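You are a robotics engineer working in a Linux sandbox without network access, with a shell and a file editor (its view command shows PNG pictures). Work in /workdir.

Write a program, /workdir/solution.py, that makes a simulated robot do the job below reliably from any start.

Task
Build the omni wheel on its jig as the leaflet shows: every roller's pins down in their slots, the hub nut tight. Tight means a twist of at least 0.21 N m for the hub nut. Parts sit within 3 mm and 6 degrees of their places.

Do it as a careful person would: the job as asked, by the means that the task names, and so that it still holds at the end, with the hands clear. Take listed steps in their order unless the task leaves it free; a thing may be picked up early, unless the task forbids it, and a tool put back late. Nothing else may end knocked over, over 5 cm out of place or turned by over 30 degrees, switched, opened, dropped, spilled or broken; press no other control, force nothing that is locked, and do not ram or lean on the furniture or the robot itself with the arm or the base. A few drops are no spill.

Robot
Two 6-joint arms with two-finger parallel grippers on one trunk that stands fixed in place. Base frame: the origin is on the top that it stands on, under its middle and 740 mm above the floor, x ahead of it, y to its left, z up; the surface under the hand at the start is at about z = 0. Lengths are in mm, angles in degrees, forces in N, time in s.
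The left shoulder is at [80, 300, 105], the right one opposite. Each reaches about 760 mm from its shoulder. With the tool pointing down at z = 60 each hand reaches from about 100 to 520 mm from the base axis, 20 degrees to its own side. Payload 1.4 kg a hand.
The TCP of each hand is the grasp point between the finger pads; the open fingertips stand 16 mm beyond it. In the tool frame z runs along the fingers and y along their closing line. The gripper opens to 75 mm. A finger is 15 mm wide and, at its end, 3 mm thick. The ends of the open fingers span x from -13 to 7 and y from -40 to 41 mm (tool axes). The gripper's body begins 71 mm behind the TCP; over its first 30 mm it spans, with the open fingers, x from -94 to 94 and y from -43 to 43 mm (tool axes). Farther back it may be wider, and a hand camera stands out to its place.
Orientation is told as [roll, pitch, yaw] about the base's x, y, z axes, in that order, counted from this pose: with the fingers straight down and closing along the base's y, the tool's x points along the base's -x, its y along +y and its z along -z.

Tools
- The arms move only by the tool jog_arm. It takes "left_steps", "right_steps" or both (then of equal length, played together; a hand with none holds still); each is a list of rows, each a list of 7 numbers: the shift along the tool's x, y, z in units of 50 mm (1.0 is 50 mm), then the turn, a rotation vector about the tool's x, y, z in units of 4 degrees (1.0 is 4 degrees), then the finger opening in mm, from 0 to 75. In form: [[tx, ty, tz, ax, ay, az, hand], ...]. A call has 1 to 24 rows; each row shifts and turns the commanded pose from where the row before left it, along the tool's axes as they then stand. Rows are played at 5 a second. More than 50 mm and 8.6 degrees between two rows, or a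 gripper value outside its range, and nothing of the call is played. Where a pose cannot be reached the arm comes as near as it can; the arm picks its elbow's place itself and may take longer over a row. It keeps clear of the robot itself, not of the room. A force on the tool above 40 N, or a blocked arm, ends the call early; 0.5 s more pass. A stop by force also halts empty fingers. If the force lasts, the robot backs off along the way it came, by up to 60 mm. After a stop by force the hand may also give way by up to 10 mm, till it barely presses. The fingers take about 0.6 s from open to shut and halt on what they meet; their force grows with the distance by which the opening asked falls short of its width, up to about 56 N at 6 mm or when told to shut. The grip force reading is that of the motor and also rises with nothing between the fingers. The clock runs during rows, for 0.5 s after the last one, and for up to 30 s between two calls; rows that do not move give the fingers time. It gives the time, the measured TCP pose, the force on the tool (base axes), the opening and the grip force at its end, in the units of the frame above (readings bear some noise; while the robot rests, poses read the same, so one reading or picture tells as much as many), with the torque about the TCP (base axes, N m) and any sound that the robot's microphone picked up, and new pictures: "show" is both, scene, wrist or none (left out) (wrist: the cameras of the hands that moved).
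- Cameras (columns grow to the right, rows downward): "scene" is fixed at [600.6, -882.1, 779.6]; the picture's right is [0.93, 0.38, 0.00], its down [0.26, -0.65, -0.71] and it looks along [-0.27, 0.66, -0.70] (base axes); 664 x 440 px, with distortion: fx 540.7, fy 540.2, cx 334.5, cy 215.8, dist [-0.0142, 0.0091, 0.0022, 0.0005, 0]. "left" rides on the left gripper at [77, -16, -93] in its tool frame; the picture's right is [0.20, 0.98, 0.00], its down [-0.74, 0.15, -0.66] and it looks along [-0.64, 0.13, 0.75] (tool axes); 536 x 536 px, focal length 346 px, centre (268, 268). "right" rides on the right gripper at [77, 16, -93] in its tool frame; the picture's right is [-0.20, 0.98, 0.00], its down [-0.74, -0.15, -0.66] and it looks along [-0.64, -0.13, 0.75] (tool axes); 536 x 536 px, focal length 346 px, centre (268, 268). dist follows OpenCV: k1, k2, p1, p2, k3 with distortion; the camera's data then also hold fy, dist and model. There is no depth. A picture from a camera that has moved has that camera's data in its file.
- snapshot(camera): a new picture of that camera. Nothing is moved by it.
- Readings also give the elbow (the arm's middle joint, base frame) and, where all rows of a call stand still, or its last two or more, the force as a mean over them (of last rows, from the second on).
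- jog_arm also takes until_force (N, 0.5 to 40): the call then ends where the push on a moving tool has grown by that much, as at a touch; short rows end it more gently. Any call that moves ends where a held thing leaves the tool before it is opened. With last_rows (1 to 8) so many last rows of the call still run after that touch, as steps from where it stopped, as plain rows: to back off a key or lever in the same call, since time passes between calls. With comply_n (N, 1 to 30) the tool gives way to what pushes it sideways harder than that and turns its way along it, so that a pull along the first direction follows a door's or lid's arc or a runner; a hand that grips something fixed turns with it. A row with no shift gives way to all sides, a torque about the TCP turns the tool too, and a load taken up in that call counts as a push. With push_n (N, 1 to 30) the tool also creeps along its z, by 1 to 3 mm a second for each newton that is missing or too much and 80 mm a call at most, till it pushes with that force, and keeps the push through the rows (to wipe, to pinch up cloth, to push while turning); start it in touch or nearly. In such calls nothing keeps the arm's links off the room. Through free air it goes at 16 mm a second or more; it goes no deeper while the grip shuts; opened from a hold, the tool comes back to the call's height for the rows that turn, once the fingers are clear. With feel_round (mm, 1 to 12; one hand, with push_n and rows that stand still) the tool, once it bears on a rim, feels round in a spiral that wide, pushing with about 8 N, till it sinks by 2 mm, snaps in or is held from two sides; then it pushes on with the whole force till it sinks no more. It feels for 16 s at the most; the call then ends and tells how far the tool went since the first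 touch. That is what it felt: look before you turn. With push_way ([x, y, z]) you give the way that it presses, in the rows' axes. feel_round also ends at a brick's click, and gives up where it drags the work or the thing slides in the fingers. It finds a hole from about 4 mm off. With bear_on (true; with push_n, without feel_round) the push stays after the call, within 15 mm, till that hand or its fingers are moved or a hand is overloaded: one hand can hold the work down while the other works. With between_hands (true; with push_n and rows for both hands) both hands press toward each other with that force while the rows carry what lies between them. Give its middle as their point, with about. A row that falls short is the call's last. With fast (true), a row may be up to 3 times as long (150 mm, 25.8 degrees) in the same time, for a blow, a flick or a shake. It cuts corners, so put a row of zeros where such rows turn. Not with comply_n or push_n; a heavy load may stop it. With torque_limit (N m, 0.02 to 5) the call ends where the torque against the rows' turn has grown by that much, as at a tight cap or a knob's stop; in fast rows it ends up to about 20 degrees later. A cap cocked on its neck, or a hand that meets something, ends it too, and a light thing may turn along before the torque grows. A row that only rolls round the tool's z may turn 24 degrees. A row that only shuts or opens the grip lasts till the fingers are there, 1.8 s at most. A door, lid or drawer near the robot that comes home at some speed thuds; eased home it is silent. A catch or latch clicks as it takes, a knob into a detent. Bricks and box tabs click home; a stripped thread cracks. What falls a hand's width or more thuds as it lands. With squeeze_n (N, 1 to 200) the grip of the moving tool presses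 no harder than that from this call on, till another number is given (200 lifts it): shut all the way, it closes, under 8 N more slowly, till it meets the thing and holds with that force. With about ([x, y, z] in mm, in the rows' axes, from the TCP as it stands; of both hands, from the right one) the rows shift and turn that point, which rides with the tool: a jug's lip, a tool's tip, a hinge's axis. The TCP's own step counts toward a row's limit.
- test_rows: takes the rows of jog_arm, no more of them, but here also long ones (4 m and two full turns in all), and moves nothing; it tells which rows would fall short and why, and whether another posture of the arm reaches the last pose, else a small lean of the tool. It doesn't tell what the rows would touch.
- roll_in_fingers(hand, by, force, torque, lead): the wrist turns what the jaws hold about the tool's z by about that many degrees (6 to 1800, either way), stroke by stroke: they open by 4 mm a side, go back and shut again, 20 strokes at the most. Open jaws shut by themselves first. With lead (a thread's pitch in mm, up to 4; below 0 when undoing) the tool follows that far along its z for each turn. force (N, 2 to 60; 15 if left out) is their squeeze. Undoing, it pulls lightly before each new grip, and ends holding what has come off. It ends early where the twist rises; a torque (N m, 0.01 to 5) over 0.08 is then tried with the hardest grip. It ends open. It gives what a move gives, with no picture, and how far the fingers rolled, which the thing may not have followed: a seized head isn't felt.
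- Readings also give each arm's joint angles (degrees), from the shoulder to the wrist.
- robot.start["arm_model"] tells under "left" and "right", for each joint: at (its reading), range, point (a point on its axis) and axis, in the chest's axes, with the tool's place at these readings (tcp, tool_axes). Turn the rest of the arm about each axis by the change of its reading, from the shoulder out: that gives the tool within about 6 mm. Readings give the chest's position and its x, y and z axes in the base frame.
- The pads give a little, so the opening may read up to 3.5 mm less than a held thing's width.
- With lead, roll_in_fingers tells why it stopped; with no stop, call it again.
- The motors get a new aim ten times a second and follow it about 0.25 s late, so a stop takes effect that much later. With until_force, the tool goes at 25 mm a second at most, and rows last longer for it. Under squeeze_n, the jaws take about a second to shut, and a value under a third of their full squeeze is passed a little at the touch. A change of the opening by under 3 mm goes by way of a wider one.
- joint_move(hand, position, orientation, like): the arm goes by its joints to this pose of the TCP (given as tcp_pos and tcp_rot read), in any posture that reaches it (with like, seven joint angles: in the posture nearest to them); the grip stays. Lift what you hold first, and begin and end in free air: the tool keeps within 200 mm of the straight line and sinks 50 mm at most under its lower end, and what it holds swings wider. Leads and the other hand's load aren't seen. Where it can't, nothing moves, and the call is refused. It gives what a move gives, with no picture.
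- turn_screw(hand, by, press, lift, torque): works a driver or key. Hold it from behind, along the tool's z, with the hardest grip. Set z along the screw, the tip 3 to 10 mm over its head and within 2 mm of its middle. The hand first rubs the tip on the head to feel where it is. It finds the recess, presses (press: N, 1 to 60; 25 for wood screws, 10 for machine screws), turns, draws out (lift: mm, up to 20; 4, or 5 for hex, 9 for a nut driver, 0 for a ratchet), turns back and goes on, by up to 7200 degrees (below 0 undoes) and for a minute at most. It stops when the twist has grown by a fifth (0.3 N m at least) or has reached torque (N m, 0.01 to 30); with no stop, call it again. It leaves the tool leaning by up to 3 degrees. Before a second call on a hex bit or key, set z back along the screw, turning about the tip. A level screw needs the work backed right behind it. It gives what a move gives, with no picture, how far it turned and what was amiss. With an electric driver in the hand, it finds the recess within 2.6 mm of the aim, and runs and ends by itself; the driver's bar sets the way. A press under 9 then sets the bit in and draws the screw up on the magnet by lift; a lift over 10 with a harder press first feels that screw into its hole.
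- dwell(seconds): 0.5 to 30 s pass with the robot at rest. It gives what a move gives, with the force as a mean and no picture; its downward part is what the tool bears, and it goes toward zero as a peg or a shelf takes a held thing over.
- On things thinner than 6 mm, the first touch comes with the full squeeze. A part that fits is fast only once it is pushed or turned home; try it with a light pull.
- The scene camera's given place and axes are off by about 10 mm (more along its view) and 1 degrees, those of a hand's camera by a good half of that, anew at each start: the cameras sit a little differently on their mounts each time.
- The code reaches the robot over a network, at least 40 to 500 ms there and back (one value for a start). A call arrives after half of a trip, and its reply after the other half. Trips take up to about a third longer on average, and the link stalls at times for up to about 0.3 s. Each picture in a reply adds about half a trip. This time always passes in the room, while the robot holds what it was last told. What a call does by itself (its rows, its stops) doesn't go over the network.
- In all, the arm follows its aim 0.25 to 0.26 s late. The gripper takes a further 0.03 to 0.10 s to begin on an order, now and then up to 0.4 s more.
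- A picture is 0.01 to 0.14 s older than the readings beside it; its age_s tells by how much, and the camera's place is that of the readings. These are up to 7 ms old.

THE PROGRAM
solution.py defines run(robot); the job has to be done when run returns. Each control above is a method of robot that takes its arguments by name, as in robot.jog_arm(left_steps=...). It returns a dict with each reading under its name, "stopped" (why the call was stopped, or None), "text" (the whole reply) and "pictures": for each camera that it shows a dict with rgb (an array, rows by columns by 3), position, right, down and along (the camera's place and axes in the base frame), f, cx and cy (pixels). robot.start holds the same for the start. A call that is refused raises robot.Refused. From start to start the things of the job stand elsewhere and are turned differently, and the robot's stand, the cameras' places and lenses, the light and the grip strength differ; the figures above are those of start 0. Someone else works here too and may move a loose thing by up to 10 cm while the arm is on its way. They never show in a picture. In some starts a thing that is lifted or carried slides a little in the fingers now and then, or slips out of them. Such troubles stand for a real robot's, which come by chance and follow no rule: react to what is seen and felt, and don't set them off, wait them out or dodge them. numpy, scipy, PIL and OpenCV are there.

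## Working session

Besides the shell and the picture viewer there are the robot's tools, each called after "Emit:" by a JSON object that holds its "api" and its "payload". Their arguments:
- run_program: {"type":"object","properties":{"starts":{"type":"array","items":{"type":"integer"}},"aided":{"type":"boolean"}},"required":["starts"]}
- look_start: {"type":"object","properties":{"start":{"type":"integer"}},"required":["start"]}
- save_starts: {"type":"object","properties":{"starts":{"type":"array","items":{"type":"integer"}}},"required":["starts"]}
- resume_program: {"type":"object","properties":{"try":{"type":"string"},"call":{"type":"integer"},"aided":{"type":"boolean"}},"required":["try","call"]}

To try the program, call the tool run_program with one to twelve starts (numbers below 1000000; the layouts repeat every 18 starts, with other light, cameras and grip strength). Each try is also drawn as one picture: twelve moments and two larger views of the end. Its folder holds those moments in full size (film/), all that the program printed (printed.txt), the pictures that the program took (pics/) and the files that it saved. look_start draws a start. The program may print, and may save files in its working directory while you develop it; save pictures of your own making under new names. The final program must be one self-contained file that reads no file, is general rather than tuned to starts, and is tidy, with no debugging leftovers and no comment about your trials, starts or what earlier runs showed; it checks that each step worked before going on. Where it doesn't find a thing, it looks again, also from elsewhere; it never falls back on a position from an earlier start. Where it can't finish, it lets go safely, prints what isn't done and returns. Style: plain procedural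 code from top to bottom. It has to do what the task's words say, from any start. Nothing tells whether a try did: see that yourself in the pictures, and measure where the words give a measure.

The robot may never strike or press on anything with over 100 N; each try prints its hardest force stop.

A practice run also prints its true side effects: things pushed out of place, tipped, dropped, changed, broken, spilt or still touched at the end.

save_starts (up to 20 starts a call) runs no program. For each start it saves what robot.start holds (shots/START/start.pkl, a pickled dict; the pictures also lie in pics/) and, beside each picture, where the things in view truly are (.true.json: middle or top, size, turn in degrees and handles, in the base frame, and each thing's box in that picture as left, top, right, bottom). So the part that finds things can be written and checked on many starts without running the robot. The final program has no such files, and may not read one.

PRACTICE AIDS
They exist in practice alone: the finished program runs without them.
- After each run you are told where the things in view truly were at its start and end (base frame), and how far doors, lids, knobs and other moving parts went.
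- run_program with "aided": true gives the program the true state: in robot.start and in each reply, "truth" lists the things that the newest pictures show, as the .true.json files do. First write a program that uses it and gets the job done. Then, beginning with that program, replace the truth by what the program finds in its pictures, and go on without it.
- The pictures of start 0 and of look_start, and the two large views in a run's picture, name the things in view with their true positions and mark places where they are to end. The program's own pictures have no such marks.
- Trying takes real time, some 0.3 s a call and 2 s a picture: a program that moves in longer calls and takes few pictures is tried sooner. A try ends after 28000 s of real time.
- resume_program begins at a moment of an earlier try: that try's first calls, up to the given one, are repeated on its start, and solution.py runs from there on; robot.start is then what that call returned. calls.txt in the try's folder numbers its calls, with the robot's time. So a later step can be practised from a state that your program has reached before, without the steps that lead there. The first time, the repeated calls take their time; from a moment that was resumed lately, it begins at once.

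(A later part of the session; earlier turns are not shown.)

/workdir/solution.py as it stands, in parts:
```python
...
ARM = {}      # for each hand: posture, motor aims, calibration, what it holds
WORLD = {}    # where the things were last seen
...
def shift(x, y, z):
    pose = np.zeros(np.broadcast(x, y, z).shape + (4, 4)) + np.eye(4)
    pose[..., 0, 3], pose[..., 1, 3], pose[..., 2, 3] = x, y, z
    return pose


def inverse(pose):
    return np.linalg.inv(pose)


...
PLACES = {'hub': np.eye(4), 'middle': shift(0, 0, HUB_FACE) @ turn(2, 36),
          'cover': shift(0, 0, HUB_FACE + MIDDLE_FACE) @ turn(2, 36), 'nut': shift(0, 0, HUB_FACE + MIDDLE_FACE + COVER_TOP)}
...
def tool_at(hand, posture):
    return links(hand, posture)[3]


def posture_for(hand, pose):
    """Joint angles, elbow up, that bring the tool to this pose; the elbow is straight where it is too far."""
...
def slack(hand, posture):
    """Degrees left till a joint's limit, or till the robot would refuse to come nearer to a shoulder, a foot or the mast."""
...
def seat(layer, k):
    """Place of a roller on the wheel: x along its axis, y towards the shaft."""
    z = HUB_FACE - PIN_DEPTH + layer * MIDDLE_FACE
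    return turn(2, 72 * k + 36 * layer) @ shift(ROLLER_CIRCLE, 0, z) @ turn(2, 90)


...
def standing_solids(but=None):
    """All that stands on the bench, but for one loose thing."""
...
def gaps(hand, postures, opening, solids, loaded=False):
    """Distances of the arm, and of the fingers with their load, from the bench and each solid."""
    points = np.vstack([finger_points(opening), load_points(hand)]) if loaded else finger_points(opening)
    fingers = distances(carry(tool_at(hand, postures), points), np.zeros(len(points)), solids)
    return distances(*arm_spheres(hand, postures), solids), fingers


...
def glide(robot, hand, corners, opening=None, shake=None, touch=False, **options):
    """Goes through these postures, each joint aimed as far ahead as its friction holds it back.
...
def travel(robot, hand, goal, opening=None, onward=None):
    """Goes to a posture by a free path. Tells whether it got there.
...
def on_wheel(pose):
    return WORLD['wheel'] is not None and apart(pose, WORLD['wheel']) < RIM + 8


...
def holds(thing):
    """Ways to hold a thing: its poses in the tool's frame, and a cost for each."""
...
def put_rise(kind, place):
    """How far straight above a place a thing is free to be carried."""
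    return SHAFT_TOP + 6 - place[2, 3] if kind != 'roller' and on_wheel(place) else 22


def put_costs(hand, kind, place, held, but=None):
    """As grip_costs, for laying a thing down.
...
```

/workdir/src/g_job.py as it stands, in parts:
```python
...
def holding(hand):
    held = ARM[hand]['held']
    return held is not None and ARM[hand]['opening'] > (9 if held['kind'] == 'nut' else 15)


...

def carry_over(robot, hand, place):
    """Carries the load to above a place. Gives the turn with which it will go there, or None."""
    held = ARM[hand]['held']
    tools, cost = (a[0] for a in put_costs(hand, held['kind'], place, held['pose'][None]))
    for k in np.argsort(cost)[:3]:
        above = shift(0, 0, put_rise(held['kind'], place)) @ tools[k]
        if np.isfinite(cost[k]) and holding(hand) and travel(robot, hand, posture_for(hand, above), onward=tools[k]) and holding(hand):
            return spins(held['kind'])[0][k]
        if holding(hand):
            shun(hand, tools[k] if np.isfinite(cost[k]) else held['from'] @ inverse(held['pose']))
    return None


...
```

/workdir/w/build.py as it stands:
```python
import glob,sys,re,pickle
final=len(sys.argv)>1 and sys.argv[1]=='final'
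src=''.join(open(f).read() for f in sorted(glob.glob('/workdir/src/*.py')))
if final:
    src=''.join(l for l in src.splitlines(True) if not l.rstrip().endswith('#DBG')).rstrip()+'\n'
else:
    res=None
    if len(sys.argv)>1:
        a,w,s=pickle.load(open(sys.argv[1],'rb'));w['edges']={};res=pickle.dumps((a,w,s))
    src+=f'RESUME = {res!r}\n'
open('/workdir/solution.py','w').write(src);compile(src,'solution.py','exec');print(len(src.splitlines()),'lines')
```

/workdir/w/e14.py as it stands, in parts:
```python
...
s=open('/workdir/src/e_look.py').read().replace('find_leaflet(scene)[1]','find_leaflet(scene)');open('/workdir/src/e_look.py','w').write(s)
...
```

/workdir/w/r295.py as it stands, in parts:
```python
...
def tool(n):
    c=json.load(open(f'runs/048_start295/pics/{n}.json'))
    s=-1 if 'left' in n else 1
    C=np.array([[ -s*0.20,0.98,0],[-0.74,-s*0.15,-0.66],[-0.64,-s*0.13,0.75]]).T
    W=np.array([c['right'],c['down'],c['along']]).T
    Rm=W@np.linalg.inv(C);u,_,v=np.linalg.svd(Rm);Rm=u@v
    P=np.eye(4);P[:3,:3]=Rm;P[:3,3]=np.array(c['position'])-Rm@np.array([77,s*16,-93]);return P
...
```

```bash
cd /workdir; sed -n 54,79p src/f_plan.py; sed -n 118,135p src/f_plan.py; sed -n 283,374p src/g_job.py | grep -v '#DBG'; for d in runs/04[3-8]_*; do echo -n "$d $(tail -1 $d/calls.txt | cut -d' ' -f1-2) $(stat -c %y $d/solution.py | cut -c12-16) $(stat -c %y $d/calls.txt | cut -c12-16); "; done
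```

```text
def stations_at(hand, tools, rise):
    """Postures for these poses of the tool, for the tool so far above them, and for it drawn back along its fingers."""
    return posture_for(hand, np.array([tools, shift(0, 0, rise) @ tools, tools @ shift(0, 0, -28)]))


def grip_costs(hand, kind, place, held, rise, opening, but=None, spare=6):
    """For each hold and each turn of a thing at a place: the tool's pose and how awkward it is.

    The hand has to get there, to rise from there and to draw back along its fingers, best with so many degrees to spare.
    """
    turns, turn_cost = spins(kind)
    tools = place @ turns[None] @ inverse(held)[:, None]
    askew = np.abs(tools[..., 2, 1]) * (kind == 'nut')
    ok = (tools[..., 2, 2] < 0) & (askew < 0.3)
    stations = stations_at(hand, tools[ok], rise)
    room = slack(hand, stations).min(0)
    ok[ok], (postures, _, drawn_back), room = room > 1, stations[:, room > 1], room[room > 1]
    cost = np.full(ok.shape, np.inf)
    if ok.any():
        body, fingers = (gap.min(1) for gap in gaps(hand, postures, opening, standing_solids(but)))
        body = np.minimum(body, distances(*arm_spheres(hand, drawn_back), leaflet_solids())[:, 1:].min(1) + 3)
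        cost[ok] = (2.5 * np.maximum(4 - fingers, 0) ** 2 + 0.1 * np.maximum(16 - body, 0) ** 2 + 0.8 * np.maximum(spare - room, 0) ** 2
                    + np.abs(postures[:, 4]) / 15 + shunned(hand, postures) + np.where((fingers < 0.3) | (body < 3), np.inf, 0))
    return tools, cost + turn_cost + 30 * askew




def put_rise(kind, place):
    """How far straight above a place a thing is free to be carried."""
    return SHAFT_TOP + 6 - place[2, 3] if kind != 'roller' and on_wheel(place) else 22


def put_costs(hand, kind, place, held, but=None):
    """As grip_costs, for laying a thing down.

    A plate or the nut may come to sit a little tilted in the fingers. Held at a slant over the wheel,
    a plate would hide it from the camera and the nut would slide in the fingers as it meets the shaft.
    """
    tools, cost = grip_costs(hand, kind, place, held, put_rise(kind, place), WIDTH[kind] + 6, but, 6 if kind == 'roller' else 7.5)
    too_slanted = 180 - lean(held) - MOST_SLANT[kind]
    return tools, cost + on_wheel(place) * np.clip(2.5 * too_slanted, 0, 35)[:, None]


def measure(robot, hand, slot, bare=True):
    """Looks at the load and the wheel. Gives the load's target, its frame on the tool and how far it is off."""
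    view, held = look(robot, hand), ARM[hand]['held']
    see_held(view, bare)
    load = view['tool'] @ held['pose'] @ held['unrolled']
    if held['kind'] in ('roller', 'nut') or load[2, 3] > SHAFT_STEP + 5:     # lower down a plate hides the wheel
        see_wheel(view, [(held['kind'], load)] * (held['kind'] != 'roller'))
    if held['kind'] in ('roller', 'nut') and WORLD['seen by'] != hand:
        follow_wheel(view)
    target = WORLD['last seen'] @ slot
    miss = to_step(inverse(target) @ load)
    return target, inverse(view['tool']) @ load, miss


def line_up(robot, hand, slot, height, tolerance):
    """Brings the load to this height right above its slot. Gives the last measurement, or None."""
    for tries_left in range(6, -1, -1):
        if not holding(hand):
            return None
        target, point, miss = measure(robot, hand, slot)
        goal = target @ shift(0, 0, height)
        if WORLD['seen by'] != hand and tries_left < 5:
            return None
        if not tries_left:
            break
        if WORLD['seen by'] != hand:
            move(robot, hand, shift(0, 0, 12) @ tool_now(hand))
        elif abs(miss[2] - height) > 5 or np.hypot(*miss[:2]) > 6 or np.hypot(*miss[3:5]) > 2.5:
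            move(robot, hand, goal @ inverse(point))
        elif abs(miss[2] - height) > 2:
            glide(robot, hand, [solve(hand, goal, point, SHOULDER_AND_WRIST)], shake=TREMOR)
        elif np.hypot(*miss[:2]) > tolerance or abs(miss[5]) > min(2 * tolerance, 1.4):
            glide(robot, hand, [solve(hand, goal, point, WRIST)], shake=TREMOR)
        else:
            break
    return (target, point, miss) if np.hypot(*miss[:2]) < 3 else None


def sink(robot, hand, slot, sight, height, limit):
    """Lowers the load to this height. Gives the last measurement, or None if it stays above the limit."""
    for wiggle in (1, 1.5, 2)[:2 if height else 3]:
        target, point, miss = sight
        goal = target @ shift(0, 0, height - wiggle + (height > 0))
        way = straight(hand, goal @ inverse(point), 6) if miss[2] - height > 12 else [solve(hand, goal, point, SHOULDER_AND_WRIST)]
        glide(robot, hand, way, shake=TREMOR * wiggle, touch=True)
        if not holding(hand):
            break
        sight = measure(robot, hand, slot, bare=False)
        if sight[2][2] < (limit if height or wiggle > 1 else 2.2):
            return sight
    return None


def descent(hand, kind, slot):
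    """The stages of a load's way down: height and tolerance for lining up, the heights to sink to with their limits, the nudges."""
    if kind == 'roller':
        return [(15.5, 0.5, [(7, 10.5), (0, 4)], shift(ARM[hand]['lead'] + np.array([0, 0.7, -0.7, 1.4, -1.4, 0.35, -0.35]), 0, 0))]
    tip, step = SHAFT_TOP - slot[2, 3], SHAFT_STEP - slot[2, 3]
    if kind == 'nut':
        return [(tip + 4, 0.4, [(tip - 4.5, tip - 2), (THREAD_START, THREAD_START + 4)], shift(*0.7 * NUDGES.T, 0))]
    onto_shaft = [(tip - 10, tip - 5)] + [(step - 4, step - 1)] * (kind == 'middle')
    return [(tip + 4, 0.8, onto_shaft, shift(*NUDGES.T, 0)), (11, 1.3, [(0, 2.2)], turn(2, NUDGES[:, 0] + NUDGES[:, 1] / 2))]


def mount(robot, hand, slot):
    """Lowers the load onto its place on the wheel and lets go. What does not go down is laid aside."""
    kind = ARM[hand]['held']['kind']
    spin = carry_over(robot, hand, WORLD['wheel'] @ slot)
    if spin is None:
        return put_aside(robot, hand)
    slot, WORLD['seen by'] = slot @ turn(2, heading(spin)), None
    ARM[hand]['held']['unrolled'] = inverse(spin) @ turn(2, heading(spin))
    for clear, tolerance, heights, nudges in descent(hand, kind, slot):
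        for nudge in nudges:
            sight = line_up(robot, hand, slot @ nudge, clear, tolerance)
            for height, limit in heights:
                sight = sight and sink(robot, hand, slot @ nudge if height or kind == 'roller' else slot, sight, height, limit)
            if sight or not holding(hand) or WORLD['seen by'] is None:
                break
        if not sight:
            if holding(hand):
                shun(hand, WORLD['wheel'] @ slot @ inverse(ARM[hand]['held']['pose']))
            return put_aside(robot, hand)
    if kind == 'roller':
        ARM[hand]['lead'] = (ARM[hand]['lead'] + nudge[0, 3]) / 2
    let_go(robot, hand, loose=False)
    return True


runs/043_start123 557 992.3  00:00; runs/044_start124 542 971.5 19:09 00:00; runs/044_start125 496 1172.5 19:09 00:00; runs/044_start126 533 1003.7 19:10 00:00; runs/044_start127 550 1062.6 19:09 00:00; runs/044_start128 546 1005.1 19:09 00:00; runs/044_start129 515 988.1 19:10 00:00; runs/044_start130 554 1082.7 19:09 00:00; runs/044_start131 643 1189.7 19:10 00:00; runs/044_start132 501 888.8 19:09 00:00; runs/044_start133 543 1055.1 19:09 00:00; runs/044_start134 532 1102.5 19:09 00:00; runs/044_start135 499 987.9 19:10 00:00; runs/045_start136 498 916.6 20:03 00:00; runs/045_start137 530 969.4 20:03 00:00; runs/045_start138 577 1047.2 20:02 00:00; runs/045_start139 569 1036.0 20:02 00:00; runs/045_start140 476 852.8 20:03 00:00; runs/045_start141 566 1197.7 20:03 00:00; runs/045_start142 540 1041.0 20:03 00:00; runs/045_start143 495 953.5 20:02 00:00; runs/045_start144 582 1084.5 20:03 00:00; runs/045_start145 583 1227.3 20:03 00:00; runs/045_start146 509 972.9 20:02 00:00; runs/045_start147 538 1022.6 20:03 00:00; runs/046_start141 634 1323.7 21:51 00:00; runs/046_start159 540 1091.4 21:51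 00:00; runs/046_start177 506 901.5 21:51 00:00; runs/047_start149 605 1134.3 23:09 00:00; runs/047_start160 617 1095.6 23:08 00:00; runs/047_start163 535 968.0 23:08 00:00; runs/047_start164 542 1086.7 23:07 00:00; runs/047_start165 557 1056.7 23:07 00:00; runs/047_start167 632 1158.7 23:09 00:00; runs/047_start178 572 1103.2 23:07 00:00; runs/047_start195 571 1191.2 23:09 00:00; runs/047_start213 772 1349.7 23:08 00:00; runs/047_start231 725 1385.0 23:09 00:00; runs/047_start249 607 1300.8 23:07 00:00; runs/047_start267 592 1097.0 23:08 00:00; runs/048_start285 816 1512.4 00:27 00:00; runs/048_start288 534 1028.7 00:27 00:00; runs/048_start292 527 968.0 00:27 00:00; runs/048_start294 521 1064.6 00:28 00:00; runs/048_start295 477 1019.4 00:27 00:00; runs/048_start296 483 910.1 00:27 00:00; runs/048_start298 477 970.2 00:28 00:00; runs/048_start300 565 1059.7 00:28 00:00; runs/048_start301 584 1253.7 00:27 00:00; runs/048_start303 604 1144.6 00:27 00:00; runs/048_start305 505 1149.9 00:28 00:00; runs/048_start321 562 1039.2 00:27 00:00; stat: cannot statx 'runs/043_start123/solution.py': No such file or directory
```

```bash
cd /workdir; grep -n "DBG" src/g_job.py | sed -n 1,40p | cut -c1-200; grep -n -i -A3 "travel" runs/047_start160/printed.txt | tail -60 | cut -c1-170
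```

```text
9:        sketch(view, pose, roller_outline(view), f'r{share:.2f}')  #DBG
43:        sketch(view, pose, roller_outline(view, bare), f'held {share:.2f}')  #DBG
84:            log('take: not where it was')  #DBG
87:        log('take', thing['kind'], to_step(inverse(goal) @ tool_now(hand)), 'at', thing['pose'][:3, 3], thing['pose'][2, :3])  #DBG
103:    log('take settled', to_step(inverse(pinch) @ tool_now(hand) @ inverse(goal) @ pinch), posture_now(hand))  #DBG
106:    log('FELL SHORT')  #DBG
129:        log('held', arm['opening'], to_step(inverse(held) @ arm['held']['pose']))  #DBG
132:    log('take: not held', arm['opening'])  #DBG
154:    look(robot, hand); log('hooked', to_step(inverse(goal) @ tool_now(hand)), posture_now(hand), ARM[hand]['force'])  #DBG
156:    look(robot, hand)  #DBG
157:    log('pulled', pull[:3, 3], to_step(inverse(pull @ goal) @ tool_now(hand)), ARM[hand]['opening'], ARM[hand]['force'])  #DBG
192:        look(robot, hand)  #DBG
194:    look(robot, hand)  #DBG
200:    log('PUT ASIDE', holding(hand))  #DBG
224:    log('RIGHTING', lean(thing['pose']), '->', ways[way][0], costs.min(), HANDS[side], hold, ways[way][1][:3, 3])  #DBG
243:    log('PLAN', kind, costs.min(), thing['pose'][:3, 3], index)  #DBG
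257:            log('RELAY', total.min(), places[total.argmin()][:3, 3])  #DBG
261:        log('NOPLAN')  #DBG
294:    log('   miss', miss, 'held', to_step(held['pose'])[:3], 'wheel', to_step(WORLD['last seen']), ARM[hand]['force'], ARM[hand]['opening'])  #DBG
329:        log('  sink', height, wiggle)  #DBG
359:            log(' line up', clear, to_step(nudge))  #DBG
382:        checkpoint(robot, f'roller{layer}{5 - len(empty)}')  #DBG
400:        checkpoint(robot, kind)  #DBG
423:    log('nut', true('hub nut'), None if wheel is None else to_step(wheel))  #DBG
451:        log('  twist', angle, twist(hand, nut), heading(inverse(nut) @ tool_now(hand) @ hold), ARM[hand]['opening'])  #DBG
459:    checkpoint(robot, 'tighten')  #DBG
463:    log('strokes', hand, to_step(hold), first, span)  #DBG
485:        log('regrip', to_step(inverse(nut) @ tool_now(hand) @ hold), ARM[hand]['opening'])  #DBG
499:            log('turned', snug, twist(hand, nut), ARM[hand]['opening'], to_step(inverse(nut) @ tool_now(hand) @ hold))  #DBG
568:        import traceback; log('TROUBLE', traceback.format_exc())  #DBG
```

```bash
cd /workdir; head -30 runs/047_start160/printed.txt | cut -c1-200; python3 - <<'E'
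import glob,re,numpy as np
out={'middle':[],'cover':[],'nut':[]}
tip={'middle':61,'cover':38.1,'nut':18.5}
for f in glob.glob('runs/04[4-7]_*/printed.txt'):
    kind=None;armed=False
    for l in open(f):
        m=re.search(r'PLAN (\w+)',l)
        if m: kind=m.group(1);armed=True
        if 'miss' in l and armed and kind in out:
            v=re.findall(r'-?\d+\.?\d*',l.split('miss')[1].split('held')[0])
            out[kind].append(round(float(v[2])-tip[kind],1));armed=False
for k,v in out.items(): print(k,len(v),sorted(v))
E
```

```text
The wheel is built; the nut took a twist of 0.48 N m.
middle 0 []
cover 0 []
nut 0 []
```

```bash
cd /workdir; ls runs/047_start160 | head; python3 - <<'E'
import glob,re,numpy as np
out={'middle':[],'cover':[],'nut':[]}
tip={'middle':61,'cover':38.1,'nut':18.5}
for f in glob.glob('runs/04[4-7]_*/log*.txt'):
    kind=None;armed=False
    for l in open(f):
        m=re.search(r'PLAN (\w+)',l)
        if m: kind=m.group(1);armed=True
        if ' miss' in l and armed and kind in out:
            v=re.findall(r'-?\d+\.?\d*',l.split('miss')[1].split('held')[0])
            out[kind].append(round(float(v[2])-tip[kind],1));armed=False
for k,v in out.items(): print(k,len(v),sorted(v))
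E
```

```text
calls.txt
cp109.pkl
cp131.pkl
cp158.pkl
cp188.pkl
cp211.pkl
cp234.pkl
cp263.pkl
cp28.pkl
cp290.pkl
middle 27 [0.9, 1.7, 1.9, 2.3, 2.7, 2.9, 3.0, 4.3, 4.3, 4.5, 4.7, 5.3, 5.4, 5.5, 5.8, 5.9, 6.0, 6.0, 6.2, 6.3, 6.5, 6.8, 6.9, 7.2, 7.6, 7.9, 8.0]
cover 27 [1.0, 1.0, 2.0, 2.6, 3.3, 3.6, 3.7, 4.1, 4.2, 4.2, 4.3, 4.4, 4.5, 4.5, 4.6, 4.7, 4.8, 5.2, 5.4, 5.4, 5.5, 5.8, 6.2, 7.1, 7.2, 7.5, 7.8]
nut 29 [-0.8, -0.6, -0.2, 0.0, 0.1, 0.3, 0.4, 0.4, 0.4, 0.9, 1.4, 1.5, 2.4, 2.5, 2.7, 3.6, 3.7, 3.7, 3.8, 4.1, 4.2, 4.8, 5.6, 6.1, 6.1, 6.2, 6.2, 7.4, 8.4]
```

```bash
cd /workdir; cp -r src w/src_bak_048; python3 - <<'E'
p='src/g_job.py';s=open(p).read()
old='''def carry_over(robot, hand, place):
    """Carries the load to above a place. Gives the turn with which it will go there, or None."""
    held = ARM[hand]['held']
    tools, cost = (a[0] for a in put_costs(hand, held['kind'], place, held['pose'][None]))
    for k in np.argsort(cost)[:3]:
        above = shift(0, 0, put_rise(held['kind'], place)) @ tools[k]
        if np.isfinite(cost[k]) and holding(hand) and travel(robot, hand, posture_for(hand, above), onward=tools[k]) and holding(hand):
'''
new='''def come_in(robot, hand, above, onward, headroom):
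    """Travels to a pose by way of one that is up to so much higher, and ends a little over it."""
    ladder = posture_for(hand, shift(0, 0, np.arange(0, headroom + 1, 4)) @ above)
    room = np.hstack(gaps(hand, ladder, ARM[hand]['opening'], standing_solids())).min(1)
    usable = (slack(hand, ladder) > 2) & (room > min(room[0], 10) - 1)
    rungs = ladder[:1 + np.logical_and.accumulate(usable[1:]).sum()]
    return travel(robot, hand, rungs[-1], onward=onward) and (len(rungs) < 3 or glide(robot, hand, [rungs[1]]))


def carry_over(robot, hand, place):
    """Carries the load to above a place. Gives the turn with which it will go there, or None."""
    held = ARM[hand]['held']
    tools, cost = (a[0] for a in put_costs(hand, held['kind'], place, held['pose'][None]))
    headroom = 20 if held['kind'] != 'roller' and on_wheel(place) else 0     # a sagging arm must not sweep the shaft
    for k in np.argsort(cost)[:3]:
        above = shift(0, 0, put_rise(held['kind'], place)) @ tools[k]
        if np.isfinite(cost[k]) and holding(hand) and come_in(robot, hand, above, tools[k], headroom) and holding(hand):
'''
assert old in s
open(p,'w').write(s.replace(old,new))
E
python3 w/build.py final; diff solution.py runs/048_start295/solution.py
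cat > w/r295b.py <<'E'
exec(open('w/r295.py').read().split("parkR=")[0])
parkR=np.array([-50,-18,110,78,0,0.])
def g(robot,hand,corners,*a,**k):
    print('  glide',hand,[S.tool_at(hand,c)[:3,3].round() for c in corners]);S.ARM[hand]['motors']=np.array(corners[-1]);return True
S.glide=g;S.holding=lambda h:True
for kind,n,pose in (('nut','434_left',S.inverse(tool('425_left'))@S.shift(396,-98,15)),('cover','368_left',None),('middle','368_left',None),('roller','330_left',None)):
    S.WORLD['stage']={'nut':'cover','cover':'middle','middle':'hub','roller':'hub'}[kind];S.WORLD['seated']=[]
    hs=S.holds({'kind':kind,'pose':S.shift(300,0,0)})[0]
    for h in hs[:: max(1,len(hs)//3)]:
      for place in ((S.WORLD['wheel']@(S.seat(0,1) if kind=='roller' else S.PLACES[kind])),S.shift(300,-20,16*(kind=='roller'))):
        S.ARM['left']['motors']=S.posture_for('left',tool(n));S.ARM['right']['motors']=parkR;S.ARM['left']['shunned']=[]
        S.ARM['left']['held']={'kind':kind,'pose':h,'from':S.shift(300,0,0)}
        print(kind,place[:3,3].round(),S.carry_over(None,'left',place) is not None)
E
PYTHONPATH=/workdir python3 w/r295b.py; ls runs | sed 's/.*start//' | sort -n | uniq | tail -22 | xargs
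```

```text
2188 lines
1787,1795d1786
< def come_in(robot, hand, above, onward, headroom):
<     """Travels to a pose by way of one that is up to so much higher, and ends a little over it."""
<     ladder = posture_for(hand, shift(0, 0, np.arange(0, headroom + 1, 4)) @ above)
<     room = np.hstack(gaps(hand, ladder, ARM[hand]['opening'], standing_solids())).min(1)
<     usable = (slack(hand, ladder) > 2) & (room > min(room[0], 10) - 1)
<     rungs = ladder[:1 + np.logical_and.accumulate(usable[1:]).sum()]
<     return travel(robot, hand, rungs[-1], onward=onward) and (len(rungs) < 3 or glide(robot, hand, [rungs[1]]))
< 
< 
1800d1790
<     headroom = 20 if held['kind'] != 'roller' and on_wheel(place) else 0     # a sagging arm must not sweep the shaft
1803c1793
<         if np.isfinite(cost[k]) and holding(hand) and come_in(robot, hand, above, tools[k], headroom) and holding(hand):
---
>         if np.isfinite(cost[k]) and holding(hand) and travel(robot, hand, posture_for(hand, above), onward=tools[k]) and holding(hand):
164 165 167 177 178 195 213 231 249 267 285 288 292 294 295 296 298 300 301 303 305 321
Traceback (most recent call last):
  File "/workdir/w/r295b.py", line 1, in <module>
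    exec(open('w/r295.py').read().split("parkR=")[0])
    ~~~~^^^^^^^^^^^^^^^^^^^^^^^^^^^^^^^^^^^^^^^^^^^^^
  File "<string>", line 2, in <module>
  File "/workdir/w/dev.py", line 1, in <module>
    import glob,pickle,json,numpy as np,cv2,sys,time
ModuleNotFoundError: No module named 'cv2'
```

```bash
cd /workdir; python3 w/r295b.py 2>&1 | tail -70
```

```text
  glide left [array([373., 120., 208.]), array([382., 113., 153.])]
  glide left [array([382., 113., 145.])]
nut [383. 114.  98.] True
  glide left [array([395., -94., 119.]), array([300., -21.,  42.])]
nut [300. -20.   0.] True
  glide left [array([395., -94., 119.]), array([382., 115., 163.]), array([382., 115., 163.])]
  glide left [array([382., 115., 147.])]
nut [383. 114.  98.] True
  glide left [array([299., -19.,  43.])]
nut [300. -20.   0.] True
  glide left [array([379., 116., 162.])]
  glide left [array([379., 116., 146.])]
nut [383. 114.  98.] True
  glide left [array([297., -17.,  42.])]
nut [300. -20.   0.] True
  glide left [array([286., -95., 206.]), array([374., 120., 203.]), array([383., 113., 148.])]
cover [383. 114.  78.] True
  glide left [array([ 292., -105.,  113.]), array([300., -21.,  48.])]
cover [300. -20.   0.] True
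  glide left [array([ 289., -101.,  171.]), array([382., 115., 170.]), array([382., 115., 170.])]
  glide left [array([382., 115., 154.])]
cover [383. 114.  78.] True
  glide left [array([300., -19.,  50.])]
cover [300. -20.   0.] True
  glide left [array([ 292., -105.,  113.]), array([380., 117., 169.]), array([380., 117., 169.])]
  glide left [array([380., 117., 153.])]
cover [383. 114.  78.] True
  glide left [array([299., -16.,  49.])]
cover [300. -20.   0.] True
middle [383. 114.  55.] False
  glide left [array([300., -21.,  62.])]
middle [300. -20.   0.] True
  glide left [array([ 289., -101.,  171.]), array([382., 115., 183.]), array([382., 115., 183.])]
  glide left [array([382., 115., 167.])]
middle [383. 114.  55.] True
  glide left [array([300., -19.,  63.])]
middle [300. -20.   0.] True
  glide left [array([ 292., -105.,  113.]), array([380., 117., 183.]), array([380., 117., 183.])]
  glide left [array([380., 117., 167.])]
middle [383. 114.  55.] True
  glide left [array([299., -16.,  63.])]
middle [300. -20.   0.] True
roller [398. 160.  51.] False
  glide left [array([103., -52., 114.]), array([301., -20.,  48.])]
roller [300. -20.  16.] True
  glide left [array([382., 167., 207.]), array([395., 161.,  83.])]
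roller [398. 160.  51.] True
  glide left [array([103., -52., 114.]), array([297., -20.,  48.])]
roller [300. -20.  16.] True
  glide left [array([101., -41., 192.]), array([103., 106., 148.]), array([241., 219., 148.]), array([393., 162.,  81.])]
roller [398. 160.  51.] True
  glide left [array([296., -24., 115.]), array([294., -20.,  46.])]
roller [300. -20.  16.] True
```

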